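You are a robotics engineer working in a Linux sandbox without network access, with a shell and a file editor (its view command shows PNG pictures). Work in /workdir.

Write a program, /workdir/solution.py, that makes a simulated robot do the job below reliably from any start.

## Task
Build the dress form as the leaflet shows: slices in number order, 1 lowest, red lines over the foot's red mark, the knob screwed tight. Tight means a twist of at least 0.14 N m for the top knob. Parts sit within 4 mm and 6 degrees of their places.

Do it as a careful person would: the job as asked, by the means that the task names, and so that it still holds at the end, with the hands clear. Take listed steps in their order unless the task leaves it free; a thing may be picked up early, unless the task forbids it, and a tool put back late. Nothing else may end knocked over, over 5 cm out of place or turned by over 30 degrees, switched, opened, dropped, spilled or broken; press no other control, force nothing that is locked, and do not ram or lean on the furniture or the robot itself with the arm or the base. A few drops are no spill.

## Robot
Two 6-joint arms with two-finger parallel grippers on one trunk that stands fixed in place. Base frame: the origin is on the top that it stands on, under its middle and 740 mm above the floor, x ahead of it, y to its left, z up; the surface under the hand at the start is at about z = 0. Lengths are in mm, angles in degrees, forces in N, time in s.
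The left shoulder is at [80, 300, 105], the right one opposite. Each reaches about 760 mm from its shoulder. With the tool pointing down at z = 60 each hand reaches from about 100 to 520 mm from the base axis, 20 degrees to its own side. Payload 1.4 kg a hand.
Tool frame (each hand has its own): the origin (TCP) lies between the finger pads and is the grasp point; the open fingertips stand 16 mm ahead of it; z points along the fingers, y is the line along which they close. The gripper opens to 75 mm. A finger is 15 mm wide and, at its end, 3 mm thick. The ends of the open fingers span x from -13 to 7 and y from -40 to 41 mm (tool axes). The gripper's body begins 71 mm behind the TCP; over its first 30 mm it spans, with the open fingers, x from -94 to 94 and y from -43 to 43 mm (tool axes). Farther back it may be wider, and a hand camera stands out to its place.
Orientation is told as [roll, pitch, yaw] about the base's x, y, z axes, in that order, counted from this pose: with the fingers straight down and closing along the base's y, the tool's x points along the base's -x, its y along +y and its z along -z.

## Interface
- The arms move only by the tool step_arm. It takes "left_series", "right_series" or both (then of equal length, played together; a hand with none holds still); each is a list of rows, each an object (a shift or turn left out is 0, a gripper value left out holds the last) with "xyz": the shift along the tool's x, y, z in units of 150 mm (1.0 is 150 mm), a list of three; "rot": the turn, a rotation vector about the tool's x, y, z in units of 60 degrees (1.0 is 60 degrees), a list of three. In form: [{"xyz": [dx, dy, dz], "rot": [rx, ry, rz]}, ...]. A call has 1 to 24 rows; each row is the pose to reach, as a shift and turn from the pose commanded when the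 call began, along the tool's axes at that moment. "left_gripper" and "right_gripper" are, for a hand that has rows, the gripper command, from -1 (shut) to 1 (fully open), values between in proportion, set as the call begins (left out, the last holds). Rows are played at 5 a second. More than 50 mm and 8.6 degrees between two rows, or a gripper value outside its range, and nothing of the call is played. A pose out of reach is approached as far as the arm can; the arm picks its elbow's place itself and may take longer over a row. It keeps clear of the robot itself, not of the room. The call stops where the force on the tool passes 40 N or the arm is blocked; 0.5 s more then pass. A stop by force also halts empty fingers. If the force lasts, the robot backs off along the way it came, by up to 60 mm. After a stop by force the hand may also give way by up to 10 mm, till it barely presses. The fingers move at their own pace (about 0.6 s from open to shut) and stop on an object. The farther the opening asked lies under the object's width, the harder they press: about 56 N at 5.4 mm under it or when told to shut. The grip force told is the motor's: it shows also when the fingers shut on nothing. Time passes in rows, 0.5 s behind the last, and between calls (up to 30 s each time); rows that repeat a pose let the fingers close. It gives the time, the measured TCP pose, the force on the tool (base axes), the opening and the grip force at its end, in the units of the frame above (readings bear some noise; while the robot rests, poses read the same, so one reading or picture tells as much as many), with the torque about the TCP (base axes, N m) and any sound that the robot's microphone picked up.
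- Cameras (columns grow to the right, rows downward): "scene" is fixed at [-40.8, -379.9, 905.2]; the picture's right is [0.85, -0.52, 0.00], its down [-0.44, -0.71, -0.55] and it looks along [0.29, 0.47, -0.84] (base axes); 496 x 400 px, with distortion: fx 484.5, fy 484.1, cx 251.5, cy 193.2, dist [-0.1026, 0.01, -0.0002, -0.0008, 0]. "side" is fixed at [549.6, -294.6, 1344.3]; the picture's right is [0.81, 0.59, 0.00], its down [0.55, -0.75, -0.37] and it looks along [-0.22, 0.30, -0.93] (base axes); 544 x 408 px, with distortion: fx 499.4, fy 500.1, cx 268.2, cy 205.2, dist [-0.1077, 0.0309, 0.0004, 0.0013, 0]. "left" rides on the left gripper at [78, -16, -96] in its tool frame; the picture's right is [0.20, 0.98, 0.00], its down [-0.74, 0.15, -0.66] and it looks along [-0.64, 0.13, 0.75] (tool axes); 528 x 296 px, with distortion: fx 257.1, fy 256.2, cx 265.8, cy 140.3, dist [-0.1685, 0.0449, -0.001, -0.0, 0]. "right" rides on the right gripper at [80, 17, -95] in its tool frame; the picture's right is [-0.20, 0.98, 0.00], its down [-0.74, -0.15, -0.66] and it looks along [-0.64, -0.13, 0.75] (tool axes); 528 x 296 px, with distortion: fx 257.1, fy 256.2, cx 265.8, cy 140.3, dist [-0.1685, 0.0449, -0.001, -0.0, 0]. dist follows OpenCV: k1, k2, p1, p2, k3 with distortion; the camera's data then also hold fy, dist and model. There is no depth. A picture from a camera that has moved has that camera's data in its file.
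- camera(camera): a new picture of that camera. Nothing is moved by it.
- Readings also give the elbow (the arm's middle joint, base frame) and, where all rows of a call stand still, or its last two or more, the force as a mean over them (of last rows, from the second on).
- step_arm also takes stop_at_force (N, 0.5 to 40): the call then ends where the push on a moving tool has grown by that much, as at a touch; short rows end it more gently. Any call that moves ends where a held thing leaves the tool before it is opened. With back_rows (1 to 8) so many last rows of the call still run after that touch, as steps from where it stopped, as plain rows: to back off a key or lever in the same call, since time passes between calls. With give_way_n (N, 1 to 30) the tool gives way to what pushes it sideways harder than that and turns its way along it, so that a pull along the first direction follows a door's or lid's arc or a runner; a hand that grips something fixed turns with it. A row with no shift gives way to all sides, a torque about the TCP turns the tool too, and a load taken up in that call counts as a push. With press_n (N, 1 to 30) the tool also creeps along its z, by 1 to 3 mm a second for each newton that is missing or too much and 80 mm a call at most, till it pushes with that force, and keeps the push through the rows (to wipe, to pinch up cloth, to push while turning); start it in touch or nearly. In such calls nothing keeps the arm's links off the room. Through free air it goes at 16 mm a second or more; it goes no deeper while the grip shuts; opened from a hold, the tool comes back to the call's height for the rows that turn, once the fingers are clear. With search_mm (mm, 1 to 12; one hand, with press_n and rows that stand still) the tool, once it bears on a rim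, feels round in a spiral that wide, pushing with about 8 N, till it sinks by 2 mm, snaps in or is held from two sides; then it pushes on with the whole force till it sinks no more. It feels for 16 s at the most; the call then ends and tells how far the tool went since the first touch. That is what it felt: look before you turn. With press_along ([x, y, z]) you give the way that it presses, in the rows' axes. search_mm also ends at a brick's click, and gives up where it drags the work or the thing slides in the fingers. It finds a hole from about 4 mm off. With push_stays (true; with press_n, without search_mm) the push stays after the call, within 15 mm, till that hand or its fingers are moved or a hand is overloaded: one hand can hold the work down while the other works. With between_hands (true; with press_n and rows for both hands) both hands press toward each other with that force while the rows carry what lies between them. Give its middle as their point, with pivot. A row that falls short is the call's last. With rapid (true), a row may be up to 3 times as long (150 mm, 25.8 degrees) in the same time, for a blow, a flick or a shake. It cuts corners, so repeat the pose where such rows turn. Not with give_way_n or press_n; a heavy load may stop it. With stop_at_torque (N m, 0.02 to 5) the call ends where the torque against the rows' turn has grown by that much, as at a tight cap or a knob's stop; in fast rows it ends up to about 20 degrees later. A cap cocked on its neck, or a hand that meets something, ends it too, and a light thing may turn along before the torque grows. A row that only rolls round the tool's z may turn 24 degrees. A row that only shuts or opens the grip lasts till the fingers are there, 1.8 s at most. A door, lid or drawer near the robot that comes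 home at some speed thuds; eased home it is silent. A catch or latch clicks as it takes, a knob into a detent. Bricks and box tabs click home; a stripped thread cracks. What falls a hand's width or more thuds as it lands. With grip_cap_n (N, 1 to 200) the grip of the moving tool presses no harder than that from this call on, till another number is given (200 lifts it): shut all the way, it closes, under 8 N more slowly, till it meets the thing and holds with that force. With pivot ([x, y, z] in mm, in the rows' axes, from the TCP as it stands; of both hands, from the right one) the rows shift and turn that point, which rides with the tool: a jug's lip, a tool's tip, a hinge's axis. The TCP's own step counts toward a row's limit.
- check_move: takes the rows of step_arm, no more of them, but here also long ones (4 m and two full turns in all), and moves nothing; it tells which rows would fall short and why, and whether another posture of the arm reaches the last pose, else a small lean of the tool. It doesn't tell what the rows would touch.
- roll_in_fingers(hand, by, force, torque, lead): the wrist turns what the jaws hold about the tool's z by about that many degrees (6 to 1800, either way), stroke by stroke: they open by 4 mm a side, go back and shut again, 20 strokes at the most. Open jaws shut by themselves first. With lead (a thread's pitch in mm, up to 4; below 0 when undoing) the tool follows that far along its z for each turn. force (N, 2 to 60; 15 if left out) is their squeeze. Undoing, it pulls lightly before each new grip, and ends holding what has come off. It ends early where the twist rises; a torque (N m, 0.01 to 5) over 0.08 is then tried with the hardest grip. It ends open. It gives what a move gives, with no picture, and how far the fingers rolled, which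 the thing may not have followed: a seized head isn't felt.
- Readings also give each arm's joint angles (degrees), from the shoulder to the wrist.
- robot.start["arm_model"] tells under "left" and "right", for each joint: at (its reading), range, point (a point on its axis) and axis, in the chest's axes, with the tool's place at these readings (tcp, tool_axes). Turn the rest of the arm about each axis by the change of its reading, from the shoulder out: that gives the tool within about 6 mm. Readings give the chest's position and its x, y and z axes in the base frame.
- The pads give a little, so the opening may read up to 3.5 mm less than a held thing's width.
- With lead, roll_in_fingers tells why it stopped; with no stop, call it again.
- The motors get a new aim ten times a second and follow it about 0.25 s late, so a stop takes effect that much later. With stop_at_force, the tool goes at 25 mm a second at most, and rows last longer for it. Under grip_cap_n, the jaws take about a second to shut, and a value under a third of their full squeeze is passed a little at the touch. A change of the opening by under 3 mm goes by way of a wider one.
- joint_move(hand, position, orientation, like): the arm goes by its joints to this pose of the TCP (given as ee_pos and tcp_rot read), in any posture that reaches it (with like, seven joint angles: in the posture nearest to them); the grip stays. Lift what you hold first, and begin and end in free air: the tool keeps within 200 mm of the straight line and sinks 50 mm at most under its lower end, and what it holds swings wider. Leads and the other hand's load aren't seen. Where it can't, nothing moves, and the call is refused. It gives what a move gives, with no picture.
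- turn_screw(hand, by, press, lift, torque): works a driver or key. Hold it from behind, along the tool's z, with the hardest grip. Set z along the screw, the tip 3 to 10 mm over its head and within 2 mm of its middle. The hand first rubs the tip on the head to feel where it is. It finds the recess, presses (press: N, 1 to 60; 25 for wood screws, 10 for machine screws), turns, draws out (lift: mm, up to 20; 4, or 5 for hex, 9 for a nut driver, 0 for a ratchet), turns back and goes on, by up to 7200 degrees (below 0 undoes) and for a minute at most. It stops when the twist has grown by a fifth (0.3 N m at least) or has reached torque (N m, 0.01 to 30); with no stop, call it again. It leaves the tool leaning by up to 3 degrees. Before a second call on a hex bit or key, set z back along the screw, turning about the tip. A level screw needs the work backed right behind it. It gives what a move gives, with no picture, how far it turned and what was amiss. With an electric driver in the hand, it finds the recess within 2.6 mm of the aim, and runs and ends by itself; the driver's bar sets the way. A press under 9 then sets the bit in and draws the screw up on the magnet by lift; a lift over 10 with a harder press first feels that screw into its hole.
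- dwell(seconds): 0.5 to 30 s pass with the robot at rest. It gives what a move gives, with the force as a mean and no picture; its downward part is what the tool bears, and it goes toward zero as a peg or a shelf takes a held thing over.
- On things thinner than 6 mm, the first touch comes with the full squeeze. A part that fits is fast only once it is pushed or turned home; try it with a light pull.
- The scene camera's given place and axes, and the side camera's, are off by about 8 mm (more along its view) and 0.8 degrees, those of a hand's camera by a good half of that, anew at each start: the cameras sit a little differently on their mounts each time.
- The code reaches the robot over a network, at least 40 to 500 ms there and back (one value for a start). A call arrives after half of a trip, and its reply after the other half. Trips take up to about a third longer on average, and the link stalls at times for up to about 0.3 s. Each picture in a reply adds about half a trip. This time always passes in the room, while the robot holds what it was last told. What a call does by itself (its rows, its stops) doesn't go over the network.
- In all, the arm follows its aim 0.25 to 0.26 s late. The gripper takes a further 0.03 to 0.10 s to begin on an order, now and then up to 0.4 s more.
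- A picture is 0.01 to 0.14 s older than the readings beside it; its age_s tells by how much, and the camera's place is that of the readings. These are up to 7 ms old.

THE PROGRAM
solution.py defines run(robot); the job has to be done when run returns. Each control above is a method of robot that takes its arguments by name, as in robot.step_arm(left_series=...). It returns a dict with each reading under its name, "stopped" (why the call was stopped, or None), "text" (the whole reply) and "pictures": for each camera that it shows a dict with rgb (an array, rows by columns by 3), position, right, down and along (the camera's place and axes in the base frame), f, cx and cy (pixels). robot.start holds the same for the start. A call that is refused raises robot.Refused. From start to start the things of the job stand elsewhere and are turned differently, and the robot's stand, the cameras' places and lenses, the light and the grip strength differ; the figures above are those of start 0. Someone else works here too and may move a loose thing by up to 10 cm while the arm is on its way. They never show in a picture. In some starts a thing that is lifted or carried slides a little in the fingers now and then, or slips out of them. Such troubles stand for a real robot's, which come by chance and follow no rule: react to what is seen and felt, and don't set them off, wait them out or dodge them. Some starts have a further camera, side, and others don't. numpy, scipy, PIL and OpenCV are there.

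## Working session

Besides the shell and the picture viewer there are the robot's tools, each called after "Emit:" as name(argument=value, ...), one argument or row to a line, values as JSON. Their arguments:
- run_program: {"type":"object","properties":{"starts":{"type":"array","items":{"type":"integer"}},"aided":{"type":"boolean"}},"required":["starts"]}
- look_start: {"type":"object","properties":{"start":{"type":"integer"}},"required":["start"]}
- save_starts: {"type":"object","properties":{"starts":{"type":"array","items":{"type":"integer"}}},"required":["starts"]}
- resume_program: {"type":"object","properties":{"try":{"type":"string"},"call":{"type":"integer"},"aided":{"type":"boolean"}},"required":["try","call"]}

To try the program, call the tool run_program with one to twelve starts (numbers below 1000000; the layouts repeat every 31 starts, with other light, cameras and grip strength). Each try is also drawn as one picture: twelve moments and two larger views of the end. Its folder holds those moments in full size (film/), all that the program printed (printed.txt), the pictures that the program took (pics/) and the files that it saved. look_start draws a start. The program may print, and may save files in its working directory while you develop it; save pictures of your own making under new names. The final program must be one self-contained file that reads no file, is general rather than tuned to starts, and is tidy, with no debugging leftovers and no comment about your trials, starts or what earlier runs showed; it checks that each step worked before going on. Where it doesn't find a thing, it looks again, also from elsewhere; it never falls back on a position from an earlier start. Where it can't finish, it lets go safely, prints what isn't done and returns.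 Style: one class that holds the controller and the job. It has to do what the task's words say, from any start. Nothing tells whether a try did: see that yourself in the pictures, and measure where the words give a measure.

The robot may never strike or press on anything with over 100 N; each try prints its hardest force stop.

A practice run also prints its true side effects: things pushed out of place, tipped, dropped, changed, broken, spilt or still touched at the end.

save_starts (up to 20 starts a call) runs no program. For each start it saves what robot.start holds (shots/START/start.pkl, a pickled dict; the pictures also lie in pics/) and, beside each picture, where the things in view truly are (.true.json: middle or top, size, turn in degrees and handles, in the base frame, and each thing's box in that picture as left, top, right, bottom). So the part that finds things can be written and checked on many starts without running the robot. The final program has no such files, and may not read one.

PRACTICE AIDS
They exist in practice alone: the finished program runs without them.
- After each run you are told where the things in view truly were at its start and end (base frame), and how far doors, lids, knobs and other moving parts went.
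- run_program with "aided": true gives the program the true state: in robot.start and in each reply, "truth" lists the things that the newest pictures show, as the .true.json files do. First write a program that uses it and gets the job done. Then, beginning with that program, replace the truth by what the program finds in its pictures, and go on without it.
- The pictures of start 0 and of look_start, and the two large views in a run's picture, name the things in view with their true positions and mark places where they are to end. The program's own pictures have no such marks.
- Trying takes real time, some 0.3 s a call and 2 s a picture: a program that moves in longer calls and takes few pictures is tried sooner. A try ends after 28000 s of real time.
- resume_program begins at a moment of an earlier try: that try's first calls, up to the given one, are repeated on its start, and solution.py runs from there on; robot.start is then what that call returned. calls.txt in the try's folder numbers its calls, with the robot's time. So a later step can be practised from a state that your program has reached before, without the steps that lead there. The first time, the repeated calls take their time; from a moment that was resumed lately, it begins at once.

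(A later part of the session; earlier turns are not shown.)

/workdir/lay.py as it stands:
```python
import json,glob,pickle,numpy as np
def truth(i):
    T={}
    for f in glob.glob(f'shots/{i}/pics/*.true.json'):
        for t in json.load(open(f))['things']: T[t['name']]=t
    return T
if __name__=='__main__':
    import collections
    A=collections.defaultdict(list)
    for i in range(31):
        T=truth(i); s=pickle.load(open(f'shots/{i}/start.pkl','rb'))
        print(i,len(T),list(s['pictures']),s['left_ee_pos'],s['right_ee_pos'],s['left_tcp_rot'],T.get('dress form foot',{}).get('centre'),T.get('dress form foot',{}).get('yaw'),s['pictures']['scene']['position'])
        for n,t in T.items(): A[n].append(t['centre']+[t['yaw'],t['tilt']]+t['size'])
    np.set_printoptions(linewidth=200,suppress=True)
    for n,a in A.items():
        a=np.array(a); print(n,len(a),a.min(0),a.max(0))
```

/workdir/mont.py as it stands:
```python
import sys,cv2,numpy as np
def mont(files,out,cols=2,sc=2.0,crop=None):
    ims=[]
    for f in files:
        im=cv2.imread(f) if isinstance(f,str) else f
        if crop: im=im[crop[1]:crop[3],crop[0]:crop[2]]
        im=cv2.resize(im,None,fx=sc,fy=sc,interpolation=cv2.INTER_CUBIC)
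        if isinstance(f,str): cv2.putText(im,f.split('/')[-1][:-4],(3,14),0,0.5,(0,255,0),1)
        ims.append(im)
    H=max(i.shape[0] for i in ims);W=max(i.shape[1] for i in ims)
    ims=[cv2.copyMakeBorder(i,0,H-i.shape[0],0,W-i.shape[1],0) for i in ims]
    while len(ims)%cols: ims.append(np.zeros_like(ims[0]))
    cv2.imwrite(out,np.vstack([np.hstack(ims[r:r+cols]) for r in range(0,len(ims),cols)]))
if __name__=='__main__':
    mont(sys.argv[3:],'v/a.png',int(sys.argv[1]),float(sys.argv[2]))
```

```bash
cd /workdir; cat > kin.py <<'E'
import numpy as np
from scipy.spatial.transform import Rotation as Rot
R0=np.diag([-1.,1,-1])
def rx(a): c,s=np.cos(np.radians(a)),np.sin(np.radians(a)); return np.array([[1,0,0],[0,c,-s],[0,s,c]])
def ry(a): c,s=np.cos(np.radians(a)),np.sin(np.radians(a)); return np.array([[c,0,s],[0,1,0],[-s,0,c]])
def rz(a): c,s=np.cos(np.radians(a)),np.sin(np.radians(a)); return np.array([[c,-s,0],[s,c,0],[0,0,1]])
LO=np.array([-148,-88,2,-88,2,-118.]);HI=np.array([173,118,175,88,178,118.])
SG={'left':1,'right':-1}
def fk(h,q,full=False):
    s=SG[h]; R=rz(-s*q[0]); p1=np.array([60,300*s,105.])+R@[20,0,0]
    R=R@ry(q[1]); p2=p1+R@[0,0,264]
    R=R@ry(q[2]-90); p3=p2+R@[245,0,60]
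    R=R@ry(q[3]-90); p4=p3+R@[0,0,-74]
    R=R@rx(s*(q[4]-90))@rz(s*q[5])@R0
    p=p4+R@[44,0,166.3]
    return (p,R,[p1,p2,p3,p4]) if full else (p,R)
def wrap(a): return (a+180)%360-180
def ik(h,p,R):
    s=SG[h]; W=np.array(p)-R@[44,0,166.3]-[60,300*s,105]
    a=np.degrees(np.arctan2(W[1],W[0])); r=np.hypot(W[0],W[1])-20
    M=rz(-a)@R@R0   # = ry(f) rx(b) rz(c)
    b=np.degrees(np.arcsin(np.clip(-M[1,2],-1,1))); f=np.degrees(np.arctan2(M[0,2],M[2,2])); c=np.degrees(np.arctan2(M[1,0],M[1,1]))
    x=r+74*np.sin(np.radians(f)); z=W[2]+74*np.cos(np.radians(f))
    L1,L2=264,np.hypot(245,60); d=np.hypot(x,z)
    k=(L1*L1+d*d-L2*L2)/(2*L1*d)
    if abs(k)>1: return None
    q2=np.degrees(np.arctan2(x,z)-np.arccos(k))
    ex,ez=L1*np.sin(np.radians(q2)),L1*np.cos(np.radians(q2))
    f3=np.degrees(np.arctan2(60,245)-np.arctan2(z-ez,x-ex))
    return np.array([-s*a,q2,wrap(f3-q2)+90,wrap(f-f3+90),90+s*b,s*c])
def margin(q): return -99 if q is None else min((q-LO).min(),(HI-q).min())
def grasp(head,tilt):
    "tilt>0: camera underneath, fingers point to heading"
    return rz(head)@ry(-tilt)@R0
E
cat > k1.py <<'E'
from kin import *
import pickle
from lay import truth
log=pickle.load(open('runs/004_start0/log.pkl','rb'))
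for t,r in log:
    if 'left_ee_pos' in r:
        q=np.array(r['left_joint angles'])[[0,1,3,4,5,6]]; p,R=fk('left',q); print((p-r['left_ee_pos']).round(1),(ik('left',p,R)-q).round(2))
for pos in ([329,107,262],[180,38,262],[448,49,262],[329,107,10],[200,0,10],[480,100,10],[230,290,10]):
    print(pos)
    for tilt in (-60,-45,-30,-15,0,15,20,25,30,35,45,60,80):
        print('%4d'%tilt,''.join('#' if margin(ik('left',pos,grasp(h,tilt)))>3 else '.' for h in range(-180,180,5)),''.join('#' if margin(ik('right',pos,grasp(h,tilt)))>3 else '.' for h in range(-180,180,5)))
E
python3 k1.py
```

```text
[-0.   0.2  0.1] [-0.  0. -0.  0.  0. -0.]
[-0.   0.4 -0.3] [ 0. -0.  0. -0.  0.  0.]
[-0.  -0.4 -0. ] [-0.  0. -0.  0.  0. -0.]
[0.1 0.4 0.1] [ 0.  0. -0.  0.  0.  0.]
[-0.4 -0.1 -0.3] [ 0. -0. -0.  0.  0.  0.]
[ 0.1  0.3 -0.4] [ 0.  0.  0. -0.  0.  0.]
[329, 107, 262]
 -60 ...###...............................................###................ .......................##..............................................#
 -45 ...##................................................###................ #.......................................................................
 -30 ........................................................................ ........................................................................
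 -15 ........................................................................ ........................................................................
   0 ........................................................................ ........................................................................
  15 ........................................................................ ........................................................................
  20 ........................................................................ ........................................................................
  25 .........................#########...................................... ........................................................................
  30 .....................################................................... ........................................................................
  35 ....................###################................................. ........................................................................
  45 ..................#######################............................... ........................................################................
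  60 .................#########################.............................. ....................................########################............
  80 .................#########################.............................. ..................................###########################...........
[180, 38, 262]
 -60 ................................................###.................###. ..###....................###............................................
 -45 ................................................###.................##.. ..###...................###.............................................
 -30 ........................................................................ ........................................................................
 -15 ........................................................................ ........................................................................
   0 ........................................................................ ........................................................................
  15 ........................................................................ ........................................................................
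  20 ........................................................................ ........................................................................
  25 ..................##########............................................ ................................................#####...................
  30 ...............################......................................... ...........................................###############..............
  35 ..............###################....................................... .........................................###################............
  45 ............######################...................................... .......................................#######################..........
  60 ............#######################..................................... ......................................#########################.........
  80 ............#######################..................................... ......................................#########################.........
[448, 49, 262]
 -60 .....##..............................................##................. ....................................................................#...
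 -45 .....#................................................#................. ........................................................................
 -30 ........................................................................ ........................................................................
 -15 ........................................................................ ........................................................................
   0 ........................................................................ ........................................................................
  15 ........................................................................ ........................................................................
  20 ........................................................................ ........................................................................
  25 ........................................................................ ........................................................................
  30 ........................................................................ ........................................................................
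  35 ..........................#######....................................... ........................................................................
  45 .....................##################................................. .........................................########.......................
  60 ..................########################.............................. ...................................####################.................
  80 ................############################............................ ................................##########################..............
[329, 107, 10]
 -60 ...##########.................................##########................ .......................#####.......................................#####
 -45 ...#############...........................#############................ #......................######.....................................######
 -30 ...##################.................##################................ #......................#######....................................######
 -15 ....###################################################................. .......................########.................................########
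   0 .....#################################################.................. ........................############........................############
  15 .......#############################################.................... .........................##############################################.
  20 .......#############################################.................... ...........................#########################################....
  25 ........###########################################..................... ............................#######################################.....
  30 ........##########################################...................... .............................######################################.....
  35 .........#########################################...................... .............................#####################################......
  45 ...........#####################################........................ ..............................####################################......
  60 .............#################################.......................... ...............................##################################.......
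  80 ................########...........########............................. .................................##############################.........
[200, 0, 10]
 -60 #######.................................##########...................### ####...................##########.................................######
 -45 ##########...........................#############...................### ####...................#############...........................#########
 -30 ###############.................##################...................### ####...................##################.................##############
 -15 #################################################.....................## ###.....................################################################
   0 ################################################.......................# ##.......................###############################################
  15 .#############################################.......................... ...........................#############################################
  20 .#############################################.......................... ...........................#############################################
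  25 ..###########################################........................... ............................###########################################.
  30 ...#########################################............................ .............................#########################################..
  35 ...#########################################............................ .............................#########################################..
  45 .....#####################################.............................. ...............................#####################################....
  60 .......#################################................................ .................................#################################......
  80 ..........########...........########................................... ....................................########...........########.........
[480, 100, 10]
 -60 .......#####......................................######................ .....................##............................................##...
 -45 ......########...................................########............... .....................##.............................................##..
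 -30 ......#########.................................#########............... .....................#...............................................#..
 -15 .......##########.............................##########................ ........................................................................
   0 .......################################################................. ........................................................................
  15 .........#############################################.................. ........................................................................
  20 .........#############################################.................. ........................................................................
  25 ..........###########################################................... ........................................................................
  30 ...........#########################################.................... .....................................################...................
  35 ............#######################################..................... ...................................#####################................
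  45 .............#####################################...................... .................................#########################..............
  60 ..............###################################....................... ................................###########################.............
  80 ................##############################.......................... ...............................#############################............
[230, 290, 10]
 -60 ......#####################.................######################...... ........................................................................
 -45 ......###########################################################....... ...#....................................................................
 -30 .....#############################################################...... ........................................................................
 -15 ........########################################################........ ........................................................................
   0 ..........####################################################.......... ........................................................................
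  15 .............##############################################............. ........................................................................
  20 ..............############################################.............. ........................................................................
  25 ...............##########################################............... ........................................................................
  30 ................#######################################................. ........................................................................
  35 .................#####################################.................. ...............................................#########................
  45 ....................################################.................... ..........................................###################...........
  60 ........................######............######........................ .......................................########################.........
  80 .........................................#.............................. ......................................###########################.......
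```

```bash
cd /workdir; cat > base.py <<'E'
import time, pickle, os
def rmat(rpy): return Rot.from_euler('xyz',rpy,degrees=True).as_matrix()@R0
def rpy(R): return Rot.from_matrix(R@R0).as_euler('xyz',degrees=True)
np.set_printoptions(precision=1,suppress=True,linewidth=160)
class B:
    def __init__(s,robot):
        s.r=robot; s.last=dict(robot.start); s.log=[]; s.cmd={h:s.pose(h) for h in('left','right')}
    def pose(s,h):
        return np.array(s.last[h+'_ee_pos']),rmat(s.last[h+'_tcp_rot'])
    def q(s,h): return np.array(s.last[h+'_joint angles'])[[0,1,3,4,5,6]]
    def rec(s,tag,r):
        s.last={**s.last,**r}
        e={k:v for k,v in s.last.items() if k not in('pictures','left','right','scene','side','arm_model')}
        e['pictures']=r.get('pictures',{}); e['cmd']=dict(s.cmd)
        s.log.append((tag,e))
        return r
    def play(s,h,poses,grip=None,tag='',quiet=False,**kw):
        while poses:
            part,poses=poses[:24],poses[24:]
            p0,Rm=s.cmd[h]
            rows=[dict(xyz=list(Rm.T@(p-p0)/150),rot=list(Rot.from_matrix(Rm.T@R).as_rotvec(degrees=True)/60)) for p,R in part]
            a={h+'_series':rows}
            if grip is not None: a[h+'_gripper']=grip
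            r=s.r.step_arm(**a,**kw); s.cmd[h]=part[-1]; s.rec(tag,r)
            p1,R1=s.pose(h); p,R=part[-1]
            extra=[(k,v) for k,v in r.items() if not any(k.endswith(e) for e in('ee_pos','tcp_rot','_force','torque','width','angles','elbow','position','axes','z of','mean force')) and k not in('t','text','stopped','pictures','truth')]
            if not quiet or r['stopped'] or extra: print(tag,'t',r['t'],'at',p1,'err',(p1-p),Rot.from_matrix(R1@R.T).as_rotvec(degrees=True),'F',r[h+'_force'],'w',r[h+'_grip_width'],r[h+'_gripper_force'],r['stopped'] or '',extra or '')
            if r['stopped']: s.cmd[h]=s.pose(h); break
        return r
    def line(s,h,p,R,step=30,hold=0,**kw):
        p0,Rm=s.cmd[h]; p=np.array(p,float)
        w=Rot.from_matrix(Rm.T@R).as_rotvec(degrees=True)
        n=int(max(1,np.ceil(np.linalg.norm(p-p0)/step),np.ceil(np.linalg.norm(w)/7)))
        ps=[(p0+(p-p0)*k/n,Rm@Rot.from_rotvec(w*k/n,degrees=True).as_matrix()) for k in range(1,n+1)]
        return s.play(h,ps+[ps[-1]]*hold,**kw)
    def joints(s,h,q,**kw):
        q0=ik(h,*s.cmd[h]); q=np.array(q,float)
        for n in range(1,200):
            ps=[fk(h,q0+(q-q0)*k/n) for k in range(n+1)]
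            if all(np.linalg.norm(a[0]-b[0])<40 and Rot.from_matrix(a[1].T@b[1]).magnitude()<np.radians(8) for a,b in zip(ps,ps[1:])): break
        return s.play(h,ps[1:],**kw)
    def goto(s,h,p,R,**kw):
        q=ik(h,p,R); assert margin(q)>0,(q,p); return s.joints(h,q,**kw)
    def jm(s,h,p,R,tag='jm'):
        r=s.r.joint_move(hand=h,position=list(map(float,p)),orientation=list(rpy(R))); s.cmd[h]=(np.array(p,float),R); s.rec(tag,r)
        p1,R1=s.pose(h); print(tag,'t',r['t'],'err',(p1-p),Rot.from_matrix(R1@R.T).as_rotvec(degrees=True),r['stopped'])
    def cam(s,c,tag=''):
        return s.rec(tag,s.r.camera(camera=c))
    def save(s): pickle.dump(s.log,open('log.pkl','wb'))
E
cat > exp.py <<'E'
def run(robot):
    b=B(robot); h='left'
    try:
        b.jm(h,[380,300,300],grasp(0,35))
        b.jm('right',[300,-300,300],grasp(0,35))
        p=np.array([329,107,300.]);R=grasp(-35,35)
        b.goto(h,p,R,tag='over')
        b.line(h,p,R,hold=4,tag='hold')
        for ax in range(3):
            for d in (1,2,3,4,6,8,6,4,3,2,1,0,-1,-2,-4,0):
                b.line(h,p+np.eye(3)[ax]*d,R,tag=f'ax{ax} {d}')
        rng=np.random.default_rng(0)
        CAM={'left':np.array([78,-16,-96.]),'right':np.array([80,17,-95.])}
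        for h in('left','right'):
          n=0
          while n<(30 if h=='left' else 10):
            q=rng.uniform(LO+4,HI-4); p,R,pts=fk(h,q,True)
            c=p+R@CAM[h]; d=R@[-0.64,0.13*SG[h],0.75]
            if d[2]>-0.6 or p[2]<300 or p[2]>400 or min(pts[3][2],pts[2][2],c[2])<330 or q[1]<-30: continue
            g=c-d*c[2]/d[2]
            if np.hypot(g[0]-310,g[1]-60)>130 or p[1]*SG[h]<-50 or p[0]>420 or p[0]<150: continue
            q0=ik(h,*b.cmd[h])
            ok=True
            for k in np.linspace(0,1,30):
                pp,RR,pt=fk(h,q0+(q-q0)*k,True)
                pts=[pp,pp+RR@CAM[h],pp+RR@[-94,50,-71],pp+RR@[-94,-50,-71]]
                if min(x[2] for x in pts)<285 or max(x[0] for x in pts)>500 or min(x[0] for x in pts)<100: ok=False
            if not ok: continue
            b.joints(h,q,tag=f'{h}{n}'); b.cam(h,'cal'); n+=1
          b.goto(h,[300,300*SG[h],300],grasp(0,35),tag='park')
    finally: b.save()
E
cat kin.py base.py exp.py > solution.py
```

```text
(no output)
```

Emit:
run_program(
  starts=[0],
  aided=true,
)

```text
start 0: the program ran to its end; ended at 500 s after 134 calls; force stops 0; side effects: none; picture: runs/005_start0/film.png
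truly, at the start (base frame, mm): dress form foot middle [329.0, 107.0, 125.0], turned -91.0 degrees; turned stem middle [259.0, 219.0, 16.0], turned 3.0 degrees; hem plate middle [509.0, 387.0, 5.0], turned -16.0 degrees; number one slice middle [342.0, -16.0, 9.0], turned 0.0 degrees; number two slice middle [419.0, 298.0, 9.0], turned 158.0 degrees; number three slice middle [192.0, 178.0, 9.0], turned -101.0 degrees; number four slice middle [226.0, 289.0, 9.0], turned 158.0 degrees; number five slice middle [232.0, -55.0, 9.0], turned 76.0 degrees; number six slice middle [108.0, 26.0, 9.0], turned 114.0 degrees; number seven slice middle [348.0, -162.0, 9.0], turned -170.0 degrees; number eight slice middle [373.0, 205.0, 9.0], turned 179.0 degrees; number nine slice middle [446.0, -1.0, 9.0], turned -84.0 degrees; pale neck middle [258.0, 24.0, 9.0], turned 86.0 degrees; brass collar middle [229.0, -201.0, 5.0], turned 144.0 degrees; top knob middle [349.0, -89.0, 14.0], turned -45.0 degrees; peg rail middle [330.0, -276.0, 22.0], turned 0.0 degrees
truly, at the end (base frame, mm): dress form foot middle [329.0, 107.0, 125.0], turned -91.0 degrees; turned stem middle [259.0, 219.0, 16.0], turned 3.0 degrees; hem plate middle [509.0, 387.0, 5.0], turned -16.0 degrees; number one slice middle [342.0, -16.0, 9.0], turned 0.0 degrees; number two slice middle [419.0, 298.0, 9.0], turned 158.0 degrees; number three slice middle [192.0, 178.0, 9.0], turned -101.0 degrees; number four slice middle [226.0, 289.0, 9.0], turned 158.0 degrees; number five slice middle [232.0, -55.0, 9.0], turned 76.0 degrees; number six slice middle [108.0, 26.0, 9.0], turned 114.0 degrees; number seven slice middle [348.0, -162.0, 9.0], turned -170.0 degrees; number eight slice middle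 [373.0, 205.0, 9.0], turned 179.0 degrees; number nine slice middle [446.0, -1.0, 9.0], turned -84.0 degrees; pale neck middle [258.0, 24.0, 9.0], turned 86.0 degrees; brass collar middle [229.0, -201.0, 5.0], turned 144.0 degrees; top knob middle [349.0, -89.0, 14.0], turned -45.0 degrees; peg rail middle [330.0, -276.0, 22.0], turned 0.0 degrees
-1.6] w 75.1 0.1  
left19 t 259.0 at [239.   65.4 300.7] err [ 0.2  0.4 -0.3] [-0.3 -0.1 -0.4] F [-0.1, 1.6, -0.5] w 75.1 0.0  
left20 t 269.7 at [333.3 105.6 367.9] err [ 0.6  0.5 -0.2] [0.1 0.1 0.3] F [0.9, 0.6, 2.9] w 75.1 0.2  
left21 t 277.2 at [389.7  98.1 326.7] err [ 0.7 -0.6 -0.8] [-0.2  0.4  0.2] F [-2.9, -0.3, -3.0] w 75.1 0.1  
left22 t 300.1 at [168.4  51.4 304.1] err [0.2 0.6 0.1] [-0.3  0.1 -0.3] F [1.6, -0.1, 1.4] w 75.1 0.0  
left23 t 313.5 at [188.   37.3 318.2] err [-0.3  0.8 -1.9] [ 0.4 -0.3 -0.3] F [-1.0, 1.1, -2.6] w 75.1 0.1  
left24 t 325.6 at [303.  144.5 347.2] err [0.5 1.7 1.5] [ 0.2 -0.5  0.2] F [-0.2, -1.2, -1.3] w 75.1 0.2  
left25 t 328.5 at [295.9 123.2 318. ] err [-0.8  1.2 -0.1] [-0.3 -0.1 -0.2] F [-1.6, 0.7, -2.3] w 75.1 0.1  
left26 t 349.8 at [170.5   8.5 386.5] err [-0.9  1.3  1.9] [-0.1 -0.  -0.1] F [-0.5, -0.2, 0.8] w 75.1 0.1  
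left27 t 358.4 at [376.4 149.4 383.9] err [ 1.  -0.6  0. ] [ 0.3 -0.4  0.2] F [0.0, -0.1, -0.3] w 75.1 0.0  
left28 t 374.8 at [326.4  49.5 342.1] err [ 1.2  0.1 -1. ] [-0.3  0.2  0. ] F [1.1, 0.6, -0.6] w 75.1 0.1  
left29 t 404.3 at [235.1   9.5 325.7] err [ 1.5 -0.2 -0.5] [-0.   0.3  0.1] F [-0.2, 1.0, -2.1] w 75.1 0.0  
park t 407.9 at [301.6 299.  298.9] err [ 1.6 -1.  -1.1] [-0.2  0.1 -0.1] F [1.5, 1.0, 2.5] w 75.1 0.0  
right0 t 413.9 at [289.9 -79.2 364.1] err [-0.1 -0.3 -0.1] [-0.2 -0.3  0.1] F [-2.0, -0.3, -2.7] w 75.1 0.1  
right1 t 429.8 at [ 220.2 -107.9  342.5] err [0.6 0.2 0. ] [-0.1 -0.1  0.1] F [0.6, 0.0, 1.7] w 75.1 0.0  
right2 t 434.2 at [ 263.5 -135.2  371.8] err [ 0.4 -0.2 -0.1] [ 0.   0.  -0.1] F [0.5, -1.0, 1.7] w 75.1 0.0  
right3 t 465.7 at [254.8 -68.9 375.5] err [-0.2 -0.  -0.3] [ 0.3  0.7 -0.3] F [2.1, -1.0, 1.0] w 75.1 0.2  
right4 t 478.2 at [190.7 -18.1 379. ] err [-0.9  0.   0.4] [ 0.   0.2 -0.1] F [1.1, -0.2, 0.4] w 75.1 0.1  
right5 t 485.0 at [171.1 -16.5 385.2] err [ 0.3 -0.5  0.2] [0.2 0.3 0.1] F [1.4, 0.2, 2.1] w 75.1 0.3  
right6 t 488.3 at [191.2  18.4 369.8] err [-0.6 -1.2 -0.1] [ 0.   0.1 -0.1] F [-1.2, -1.2, -2.9] w 75.1 0.0  
right7 t 491.0 at [268.6  -2.  323.9] err [-2.5 -1.3  1.9] [ 0.2 -0.3  0.2] F [0.6, -0.8, 1.8] w 75.1 0.1  
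right8 t 493.5 at [212.   41.4 302.1] err [-0.4 -0.6  0.6] [ 0.2 -0.  -0.1] F [0.4, 0.1, 0.5] w 75.1 0.1  
right9 t 496.5 at [239.5 -20.4 316.3] err [ 0.1  0.2 -0.6] [-0.4 -0.   0. ] F [0.7, 0.5, 0.5] w 75.1 0.1  
park t 500.0 at [ 300.  -299.2  300. ] err [-0.   0.8  0. ] [ 0.2 -0.   0. ] F [0.7, 1.4, 2.3] w 75.1 0.1
```

```bash
cd /workdir; head -54 runs/005_start0/printed.txt | cut -c1-120 | sed 's/at \[.*\] err/err/; s/ w 75.*//'; python3 mont.py 4 0.95 $(ls runs/005_start0/pics/*left.png | head -21 | tail -20)
```

```text
jm t 1.1 err [ 0.7 -0.6  6.2] [-0.1 -1.9 -0.1] None
jm t 2.5 err [0.  0.4 2.8] [ 0.1 -0.5  0.1] None
over t 4.4 err [-1.2  1.2 -0.2] [ 0.1 -0.  -0. ] F [-1.9, 1.0, -2.7]
hold t 6.1 err [-1.3  0.9  0.3] [ 0.1 -0.  -0.1] F [-0.1, 0.5, -1.0]
ax0 1 t 6.9 err [-1.5  0.7  0.1] [ 0.1 -0.  -0. ] F [-0.9, 1.2, -1.7]
ax0 2 t 7.8 err [-1.3  0.1 -0.1] [ 0.1 -0.  -0. ] F [-0.9, 1.1, -0.9]
ax0 3 t 8.6 err [-1.8  0.5 -0.3] [0.1 0.  0.1] F [-0.2, -1.1, -0.5]
ax0 4 t 9.5 err [-1.6  0.3 -0.6] [0.1 0.  0.1] F [-0.4, 0.3, -1.5]
ax0 6 t 10.3 err [-0.5  0.7  0.6] [ 0.1 -0.1  0.2] F [-0.3, 0.3, -1.0]
ax0 8 t 11.2 err [-1.5  0.7  0.1] [ 0.1 -0.1  0.2] F [-0.9, -0.1, -2.0]
ax0 6 t 12.1 err [0.  0.2 0.4] [ 0.2 -0.1  0.2] F [-0.4, 0.2, -1.0]
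ax0 4 t 12.9 err [1.9 0.  0.6] [ 0.1 -0.1  0. ] F [1.0, 0.1, 0.0]
ax0 3 t 13.8 err [1.7 0.  0.4] [ 0.1 -0.1  0. ] F [-0.1, -0.4, 0.2]
ax0 2 t 14.6 err [ 1.3 -0.5  0. ] [ 0.1 -0.  -0.1] F [1.5, -0.5, 0.6]
ax0 1 t 15.5 err [ 0.8 -0.4 -0.5] [ 0.1  0.  -0.1] F [1.2, 0.2, 0.9]
ax0 0 t 16.4 err [-0.2 -0.2 -1.2] [ 0.2  0.2 -0.1] F [0.7, -0.4, 1.5]
ax0 -1 t 17.2 err [ 0.4 -0.3 -0.9] [ 0.2  0.1 -0.1] F [1.6, 0.1, 0.5]
ax0 -2 t 18.1 err [ 0.2 -0.4 -0.8] [ 0.2  0.1 -0.1] F [0.0, 0.5, 0.1]
ax0 -4 t 19.0 err [ 1.1 -0.6 -0.2] [ 0.1  0.  -0.1] F [1.6, 0.3, 1.2]
ax0 0 t 19.9 err [-1.4  0.2  0.4] [ 0.1 -0.   0.1] F [-1.8, 1.0, -3.7]
ax1 1 t 20.7 err [-1.5 -0.8  0.6] [ 0.1 -0.   0.1] F [-1.0, 0.8, -0.7]
ax1 2 t 21.6 err [0.  0.  0.8] [ 0.1 -0.1  0.2] F [0.2, -0.3, -0.3]
ax1 3 t 22.4 err [0.4 0.1 0.6] [ 0.1 -0.1  0.2] F [0.4, -0.8, 0.3]
ax1 4 t 23.3 err [ 0.4 -0.5  0.1] [ 0.3 -0.1  0.2] F [1.5, -1.3, 2.7]
ax1 6 t 24.1 err [ 0.2 -0.3 -0.3] [ 0.2 -0.   0.1] F [2.0, -2.6, 2.4]
ax1 8 t 25.0 err [ 1.  -1.7 -0.5] [0.2 0.1 0.2] F [-0.6, -0.8, 0.9]
ax1 6 t 25.8 err [ 0.3 -0.1 -0.6] [0.3 0.  0.2] F [0.5, -0.2, 1.5]
ax1 4 t 26.7 err [-0.4  0.8 -0.7] [0.2 0.1 0. ] F [-0.1, 0.2, -1.1]
ax1 3 t 27.6 err [-0.8  0.4  0.1] [ 0.1  0.  -0.1] F [-0.3, 0.4, 0.1]
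ax1 2 t 28.4 err [-1.1  0.7  0.1] [ 0.1  0.  -0.1] F [-0.4, 1.2, -0.6]
ax1 1 t 29.3 err [-0.9  0.7 -0.1] [ 0.2  0.1 -0.1] F [0.0, 0.8, -0.1]
ax1 0 t 30.2 err [-1.1  0.5 -0.6] [ 0.2  0.1 -0.1] F [-0.3, 1.0, -1.9]
ax1 -1 t 31.0 err [-1.2  1.   0. ] [ 0.1  0.  -0.1] F [0.0, 1.4, -1.1]
ax1 -2 t 31.9 err [-0.7  0.8 -0.1] [ 0.1  0.  -0.1] F [-0.1, 1.2, -0.3]
ax1 -4 t 32.7 err [-1.2  0.9 -0.6] [ 0.2  0.1 -0.1] F [-0.8, 0.3, -1.7]
ax1 0 t 33.5 err [-0.3 -0.9 -1.7] [0.3 0.2 0. ] F [0.1, -0.2, 1.6]
ax2 1 t 34.4 err [0.1 0.2 0. ] [ 0.1 -0.1  0.1] F [-0.9, -0.3, -0.7]
ax2 2 t 35.3 err [ 0.2  0.  -0.1] [ 0.1 -0.2  0.1] F [0.0, 0.6, -0.9]
ax2 3 t 36.1 err [ 0.1 -0.1  0.1] [ 0.1 -0.2  0.1] F [-0.1, -0.3, -0.8]
ax2 4 t 37.0 err [-0.1 -0.1  0.5] [ 0.  -0.3  0.1] F [-0.3, 0.7, -0.7]
ax2 6 t 37.8 err [-0.2  0.1  0.4] [ 0.1 -0.2  0.1] F [-0.7, -0.3, -2.8]
ax2 8 t 38.7 err [-0.4  0.2  0. ] [ 0.  -0.3  0.1] F [-1.0, -0.2, -1.9]
ax2 6 t 39.5 err [-0.1 -0.1  1.2] [ 0.1 -0.2  0.1] F [0.3, -0.5, 2.4]
ax2 4 t 40.4 err [ 0.2 -0.2 -1.1] [0.4 0.2 0.1] F [1.1, -0.1, 1.2]
ax2 3 t 41.3 err [ 0.3 -0.3 -0.3] [0.4 0.2 0.1] F [-0.1, -0.8, 0.8]
ax2 2 t 42.2 err [ 0.2 -0.1 -0.2] [0.3 0.2 0.1] F [0.5, -0.2, 0.9]
ax2 1 t 43.1 err [ 0.3  0.  -0.1] [0.3 0.2 0.1] F [0.5, -0.7, 1.8]
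ax2 0 t 43.9 err [ 0.5 -0.1 -0.4] [0.3 0.2 0.1] F [2.0, -1.2, 2.8]
ax2 -1 t 44.8 err [-0.4  0.2 -0.6] [0.4 0.2 0.1] F [0.9, -1.2, 0.9]
ax2 -2 t 45.6 err [ 0.4 -0.2 -0.5] [0.3 0.2 0.1] F [0.9, -1.2, 1.1]
ax2 -4 t 46.5 err [-0.1 -0.1 -0.4] [0.3 0.2 0.1] F [1.7, -1.8, 2.9]
ax2 0 t 47.4 err [-0.6  0.5 -0.2] [ 0.1 -0.2  0.1] F [-0.2, 0.4, -1.6]
left0 t 57.5 err [0.2 1.  0.6] [0.1 0.1 0. ] F [1.4, -0.1, 2.0]
left1 t 86.7 err [-1.2  0.8 -0.9] [ 0.1 -0.  -0.2] F [-1.8, 0.2, -2.8]
```

View /workdir/v/a.png

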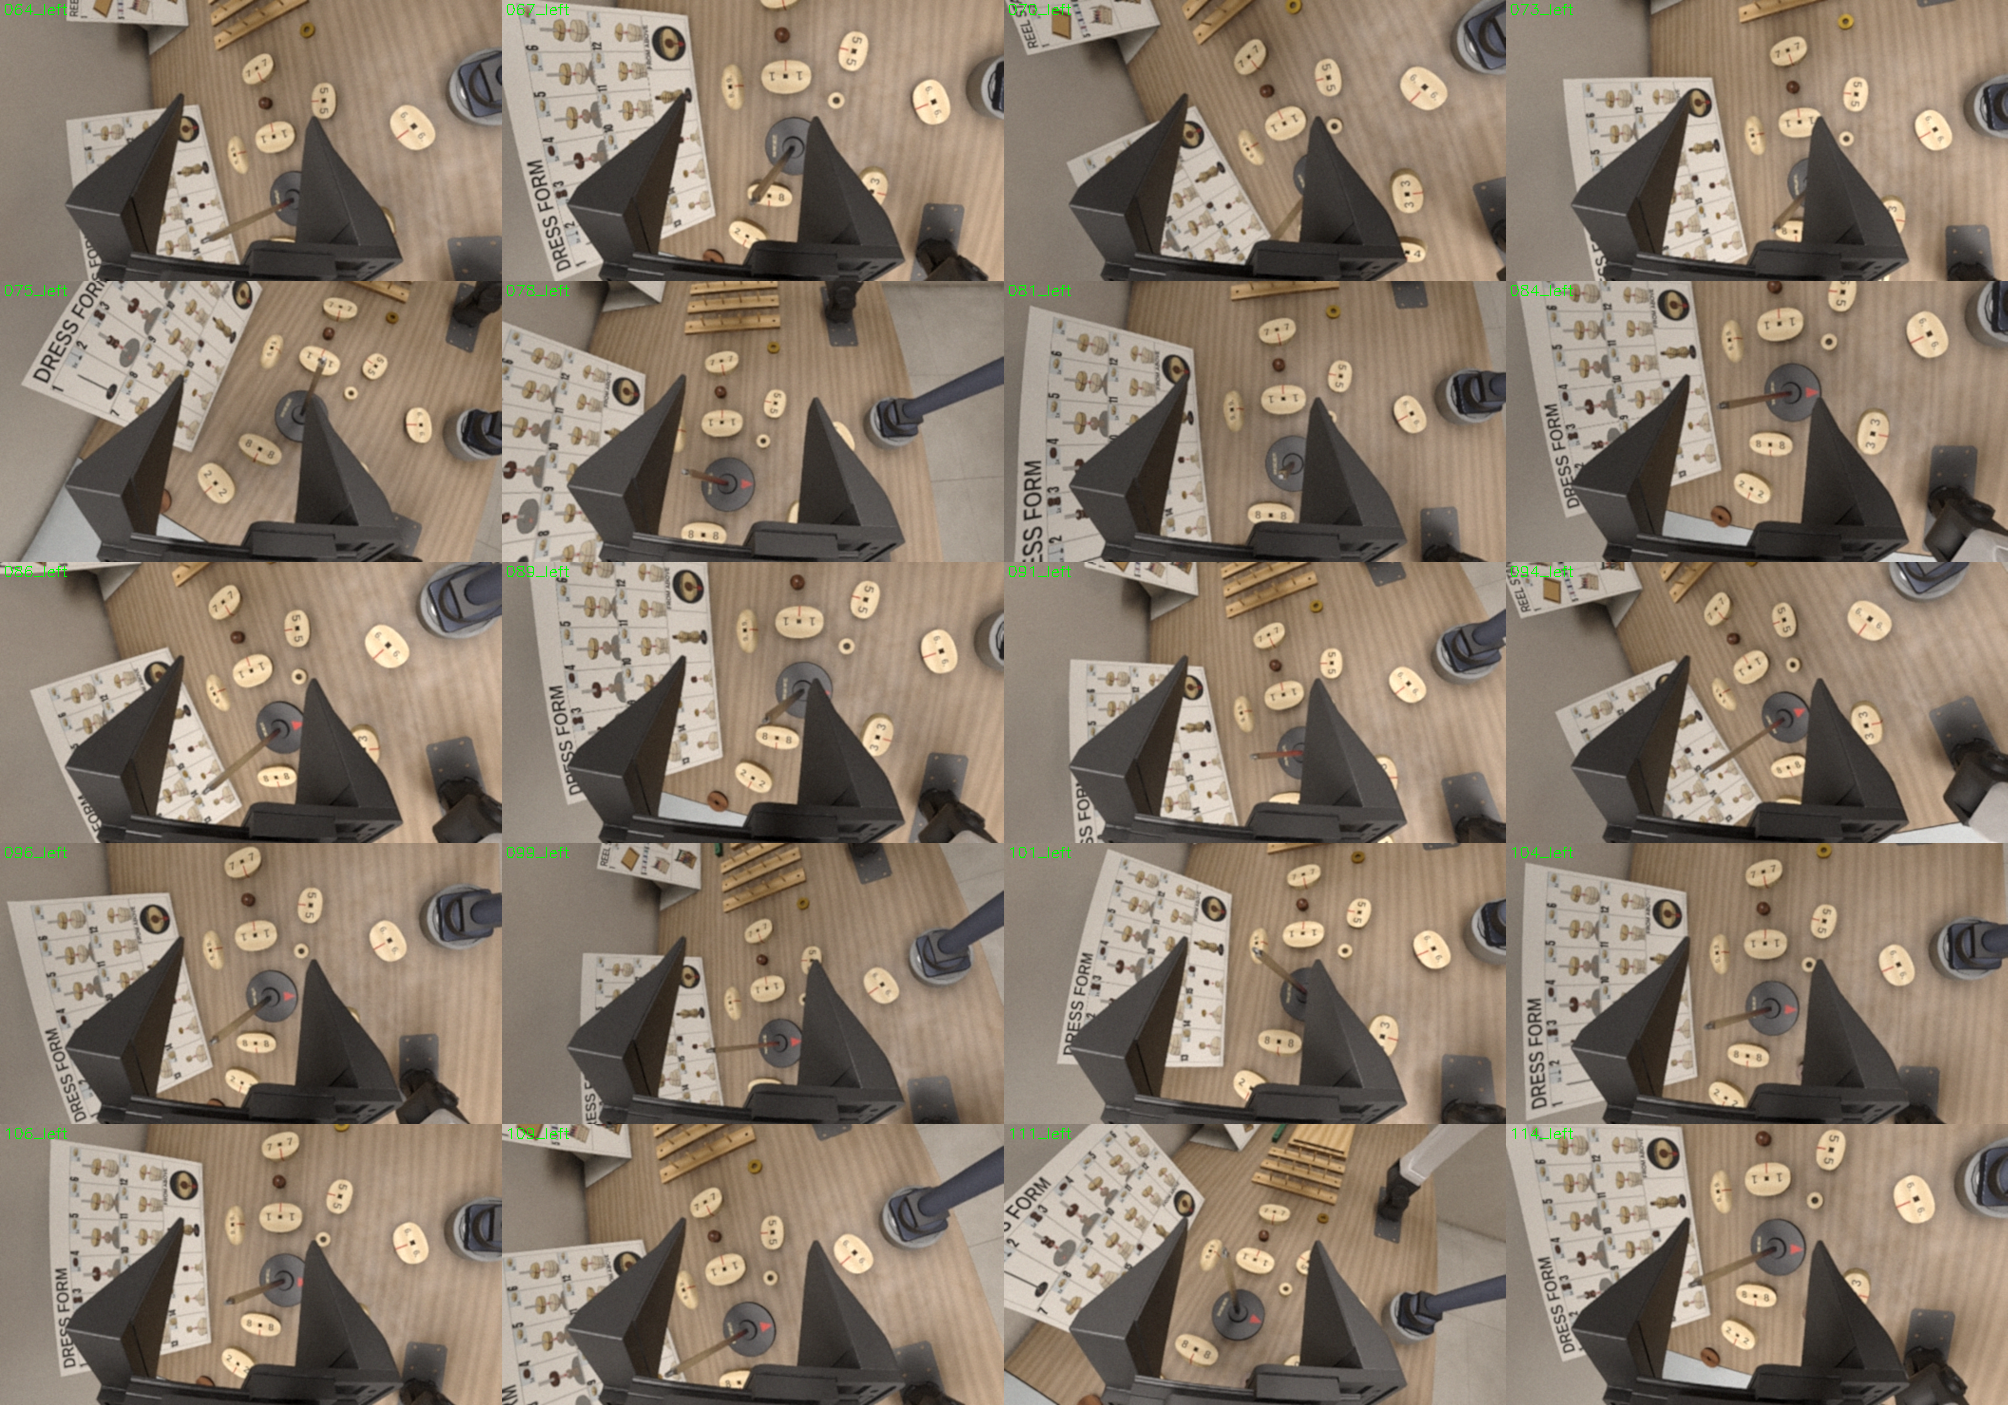

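```bash
cd /workdir; cat > cam.py <<'E'
import numpy as np,cv2,pickle
from kin import *
def Rcam(p): 
    M=np.array([p['right'],p['down'],p['along']]).T
    u,_,v=np.linalg.svd(M); return u@v
def proj(p,X,C=None,R=None):
    C=p['position'] if C is None else C; R=Rcam(p) if R is None else R
    Y=(np.asarray(X,float)-C)@R; x=Y[...,0]/Y[...,2]; y=Y[...,1]/Y[...,2]; k1,k2,p1,p2,k3=p['dist']; r=x*x+y*y
    g=1+r*(k1+r*(k2+r*k3))
    return np.stack([p['f']*(x*g+2*p1*x*y+p2*(r+2*x*x))+p['cx'],p['fy']*(y*g+p1*(r+2*y*y)+2*p2*x*y)+p['cy']],-1)
def rays(p,uv):
    K=np.array([[p['f'],0,p['cx']],[0,p['fy'],p['cy']],[0,0,1]])
    u=cv2.undistortPointsIter(np.asarray(uv,float).reshape(-1,1,2),K,np.array(p['dist']),None,None,(3,30,1e-9)).reshape(-1,2)
    return np.c_[u,np.ones(len(u))]
def holes(rgb):
    g=rgb[...,0].astype(np.float32)*0.5+rgb[...,1]*0.5
    cl=cv2.morphologyEx(g,cv2.MORPH_CLOSE,np.ones((11,11),np.uint8))
    d=(cl-g)/(cl+1)
    m=((d>0.45)&(cl>150)).astype(np.uint8)
    n,lab,st,ce=cv2.connectedComponentsWithStats(m)
    out=[]
    for i in range(1,n):
        x,y,w,h,a=st[i]
        if a<6 or a<0.5*w*h or max(w,h)>11 or d[lab==i].max()<0.6: continue
        mm=cv2.dilate((lab==i).astype(np.uint8),np.ones((3,3),np.uint8))>0
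        ys,xs=np.nonzero(mm); wt=np.clip(d[mm]-0.15,0,1)
        out.append([(xs*wt).sum()/wt.sum(),(ys*wt).sum()/wt.sum()])
    return np.array(out)
E
cat > c1.py <<'E'
from cam import *
from lay import truth
from scipy.optimize import least_squares
import sys
np.set_printoptions(precision=2,suppress=True,linewidth=160)
run=sys.argv[1]; T=truth(int(run.split('start')[1]))
X=np.array([t['centre'][:2]+[17 if 'slice' in n else 18] for n,t in T.items() if 'slice' in n or 'neck' in n])
log=pickle.load(open(run+'/log.pkl','rb')); D=[]
for tag,e in log:
  if tag=='cal':
    h=list(e['pictures'])[0]; p=e['pictures'][h]; U=holes(p['rgb']); C=p['position']; R=Rcam(p)
    P=proj(p,X)
    best=(0,)
    for a in P:
        for u in U:
            if np.abs(u-a).max()<35:
                d=np.linalg.norm((P+u-a)[:,None]-U[None],axis=2).min(1); sc=np.exp(-d**2/50).sum()
                if sc>best[0]: best=(sc,u-a)
    P=P+best[1]
    for thr in(10,5,2):
        d=np.linalg.norm(P[:,None]-U[None],axis=2); i=np.nonzero(d.min(1)<thr)[0]; j=d.argmin(1)[i]
        f=lambda x:np.r_[(proj(p,X[i],C+x[:3],Rot.from_rotvec(x[3:],degrees=True).as_matrix()@R)-U[j]).ravel(),x[:3]/50,x[3:]/20]
        s=least_squares(f,np.zeros(6),loss='soft_l1'); x=s.x; P=proj(p,X,C+x[:3],Rot.from_rotvec(x[3:],degrees=True).as_matrix()@R)
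    q=np.array(e[h+'_joint angles'])[[0,1,3,4,5,6]]
    print(h,q.round(0),len(i),x,np.std(s.fun[:-6]).round(2))
    D.append(dict(h=h,p={k:v for k,v in p.items() if k!='rgb'},i=i,U=U[j],q=ik(h,e[h+'_ee_pos'],rmat(e[h+'_tcp_rot'])) if 0 else q,e={k:v for k,v in e.items() if k not in('pictures',)}))
pickle.dump((X,D),open(run+'/obs.pkl','wb'))
E
python3 c1.py runs/005_start0
```

```text
left [ 44. -26. 103.  56.  69. 107.] 4 [-4.95  6.13  3.65 -2.17 -0.88 -0.71] 0.33
left [ 31.  -1.  75.  77.  71. 110.] 7 [-24.14  -0.59   5.82  -1.61  -3.59  -0.58] 0.5
left [48. -3. 75. 75. 74. 96.] 7 [-9.96 -4.34  2.55 -1.23 -1.26 -0.26] 0.5
left [ 34.   1.  67.  76.  64. 107.] 7 [-28.1   -6.91   2.54  -0.57  -3.8   -0.42] 0.42
left [-14.  -7.  84.  84.  38. 100.] 6 [-25.2   17.68   3.33  -2.03  -4.44   0.19] 0.51
left [ 13. -12.  88.  83.  33. 101.] 4 [ -3.72 -16.88  14.67   1.32  -1.39   0.54] 0.1
left [ 17.   5.  69.  82.  46. 100.] 6 [-28.26  -5.61   8.7   -0.1   -4.42   0.02] 0.37
left [ 20. -16.  88.  79.  66.  96.] 7 [-23.25  -3.11   3.73  -0.89  -3.92  -0.19] 0.52
left [ 47. -14.  86.  75.  74. 102.] 5 [-7.18  6.64  2.8  -2.72 -0.9  -0.94] 0.36
left [ 25.  -3.  72.  81.  70. 106.] 8 [-23.83  -0.28   6.27  -1.43  -3.71  -0.41] 0.47
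left [15. -7. 77. 83. 40. 87.] 4 [ 0.73 11.22 -1.97 -2.3  -1.06 -0.72] 0.24
left [ 41. -20.  87.  82.  68.  87.] 6 [-13.29  -3.31   3.55  -1.38  -1.95  -0.14] 0.56
left [ 40.  -7.  74.  82.  72. 110.] 6 [-22.26  -4.63   2.29  -1.2   -3.03  -0.8 ] 0.39
left [ 32. -28.  91.  71.  53. 106.] 2 [-5.24  7.2  25.38 -1.6  -1.42 -1.02] 0.05
left [ -6. -18.  94.  81.  33.  79.] 6 [-26.45   3.05   1.24  -0.56  -4.42   0.28] 0.52
left [ 29. -18.  91.  71.  62. 112.] 6 [-26.53  -5.08   3.37  -0.63  -3.94  -0.18] 0.48
left [ 32. -14.  83.  73.  69. 113.] 6 [-27.12  -6.27   3.18  -0.65  -3.9   -0.28] 0.48
left [ 38. -19.  96.  70.  55. 104.] 5 [-19.94  -3.09   2.42  -1.04  -3.04   0.17] 0.57
left [-11. -26. 106.  75.  22. 109.] 2 [ 0.05  4.9  13.95 -0.19 -0.92  0.25] 0.02
left [ 40. -20.  93.  74.  81. 113.] 6 [-22.56  -4.95   2.98  -1.19  -3.21  -0.49] 0.57
left [  7.  -9.  87.  69.  35. 112.] 4 [-32.43   3.24   9.04  -0.71  -4.72   0.22] 0.38
left [ 8. 12. 67. 82. 43. 95.] 8 [-25.3   -3.37  10.49  -0.11  -4.27   0.1 ] 0.43
left [ 44. -28. 102.  67.  67. 100.] 5 [-12.36  -4.71   4.71  -0.98  -1.77  -0.17] 0.61
left [ 42. -18.  91.  75.  64. 103.] 6 [-16.54  -3.79   4.14  -1.17  -2.32  -0.34] 0.54
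left [ -1. -16.  95.  75.  36.  99.] 5 [-19.73   8.01   4.12  -1.25  -3.54  -0.08] 0.49
left [  8. -15.  93.  77.  50. 103.] 8 [-21.92  -1.25   6.18  -0.61  -3.89   0.01] 0.53
left [ 47. -10.  70.  82.  62. 106.] 4 [-8.18 14.09  1.48 -3.28 -1.16 -0.78] 0.35
left [ -3.   3.  75.  82.  24. 104.] 1 [ 0.83  0.15  0.    0.2  -1.11  0.01] 0.0
left [ 19.   2.  75.  78.  43. 107.] 6 [-29.82  -7.06   9.29  -0.    -4.54  -0.09] 0.32
left [33. -4. 84. 74. 44. 92.] 6 [-20.52  -0.47   1.06  -1.15  -3.29  -0.14] 0.4
right [13. -4. 80. 81. 35. 91.] 6 [-8.56 -5.18 -9.58 -1.54 -1.77  1.09] 0.32
right [  9. -16.  95.  84.  28.  57.] 4 [-1.8  -1.4  -9.56 -1.81 -1.53  1.06] 0.35
right [ -2. -23. 104.  73.  19. 105.] 5 [-16.66   1.67 -13.61  -1.53  -2.63   0.48] 0.29
right [ 16. -18. 101.  56.  25. 104.] 3 [-12.6    3.49 -12.93  -2.23  -2.67  -0.31] 0.08
right [35. -5. 75. 83. 39. 87.] 6 [ -3.39  -7.42 -13.51  -1.54  -2.35   1.34] 0.4
right [ 40. -18.  88.  68.  46. 109.] 8 [  0.3   -6.96 -13.83  -1.97  -1.92   1.31] 0.53
right [ 46.  -3.  70.  80.  57. 106.] 8 [ -3.55  -9.18 -12.32  -2.12  -2.19   1.7 ] 0.49
right [ 38.  -2.  75.  77.  66. 112.] 6 [-16.33  -6.24 -11.53  -2.46  -2.55   2.03] 0.33
right [54.  5. 66. 82. 78. 96.] 7 [ -3.45  -4.93 -10.88  -3.64  -1.89   2.15] 0.6
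right [ 36.  -6.  81.  80.  60. 109.] 6 [ -8.01  -9.04 -10.61  -1.78  -1.73   2.19] 0.51
```

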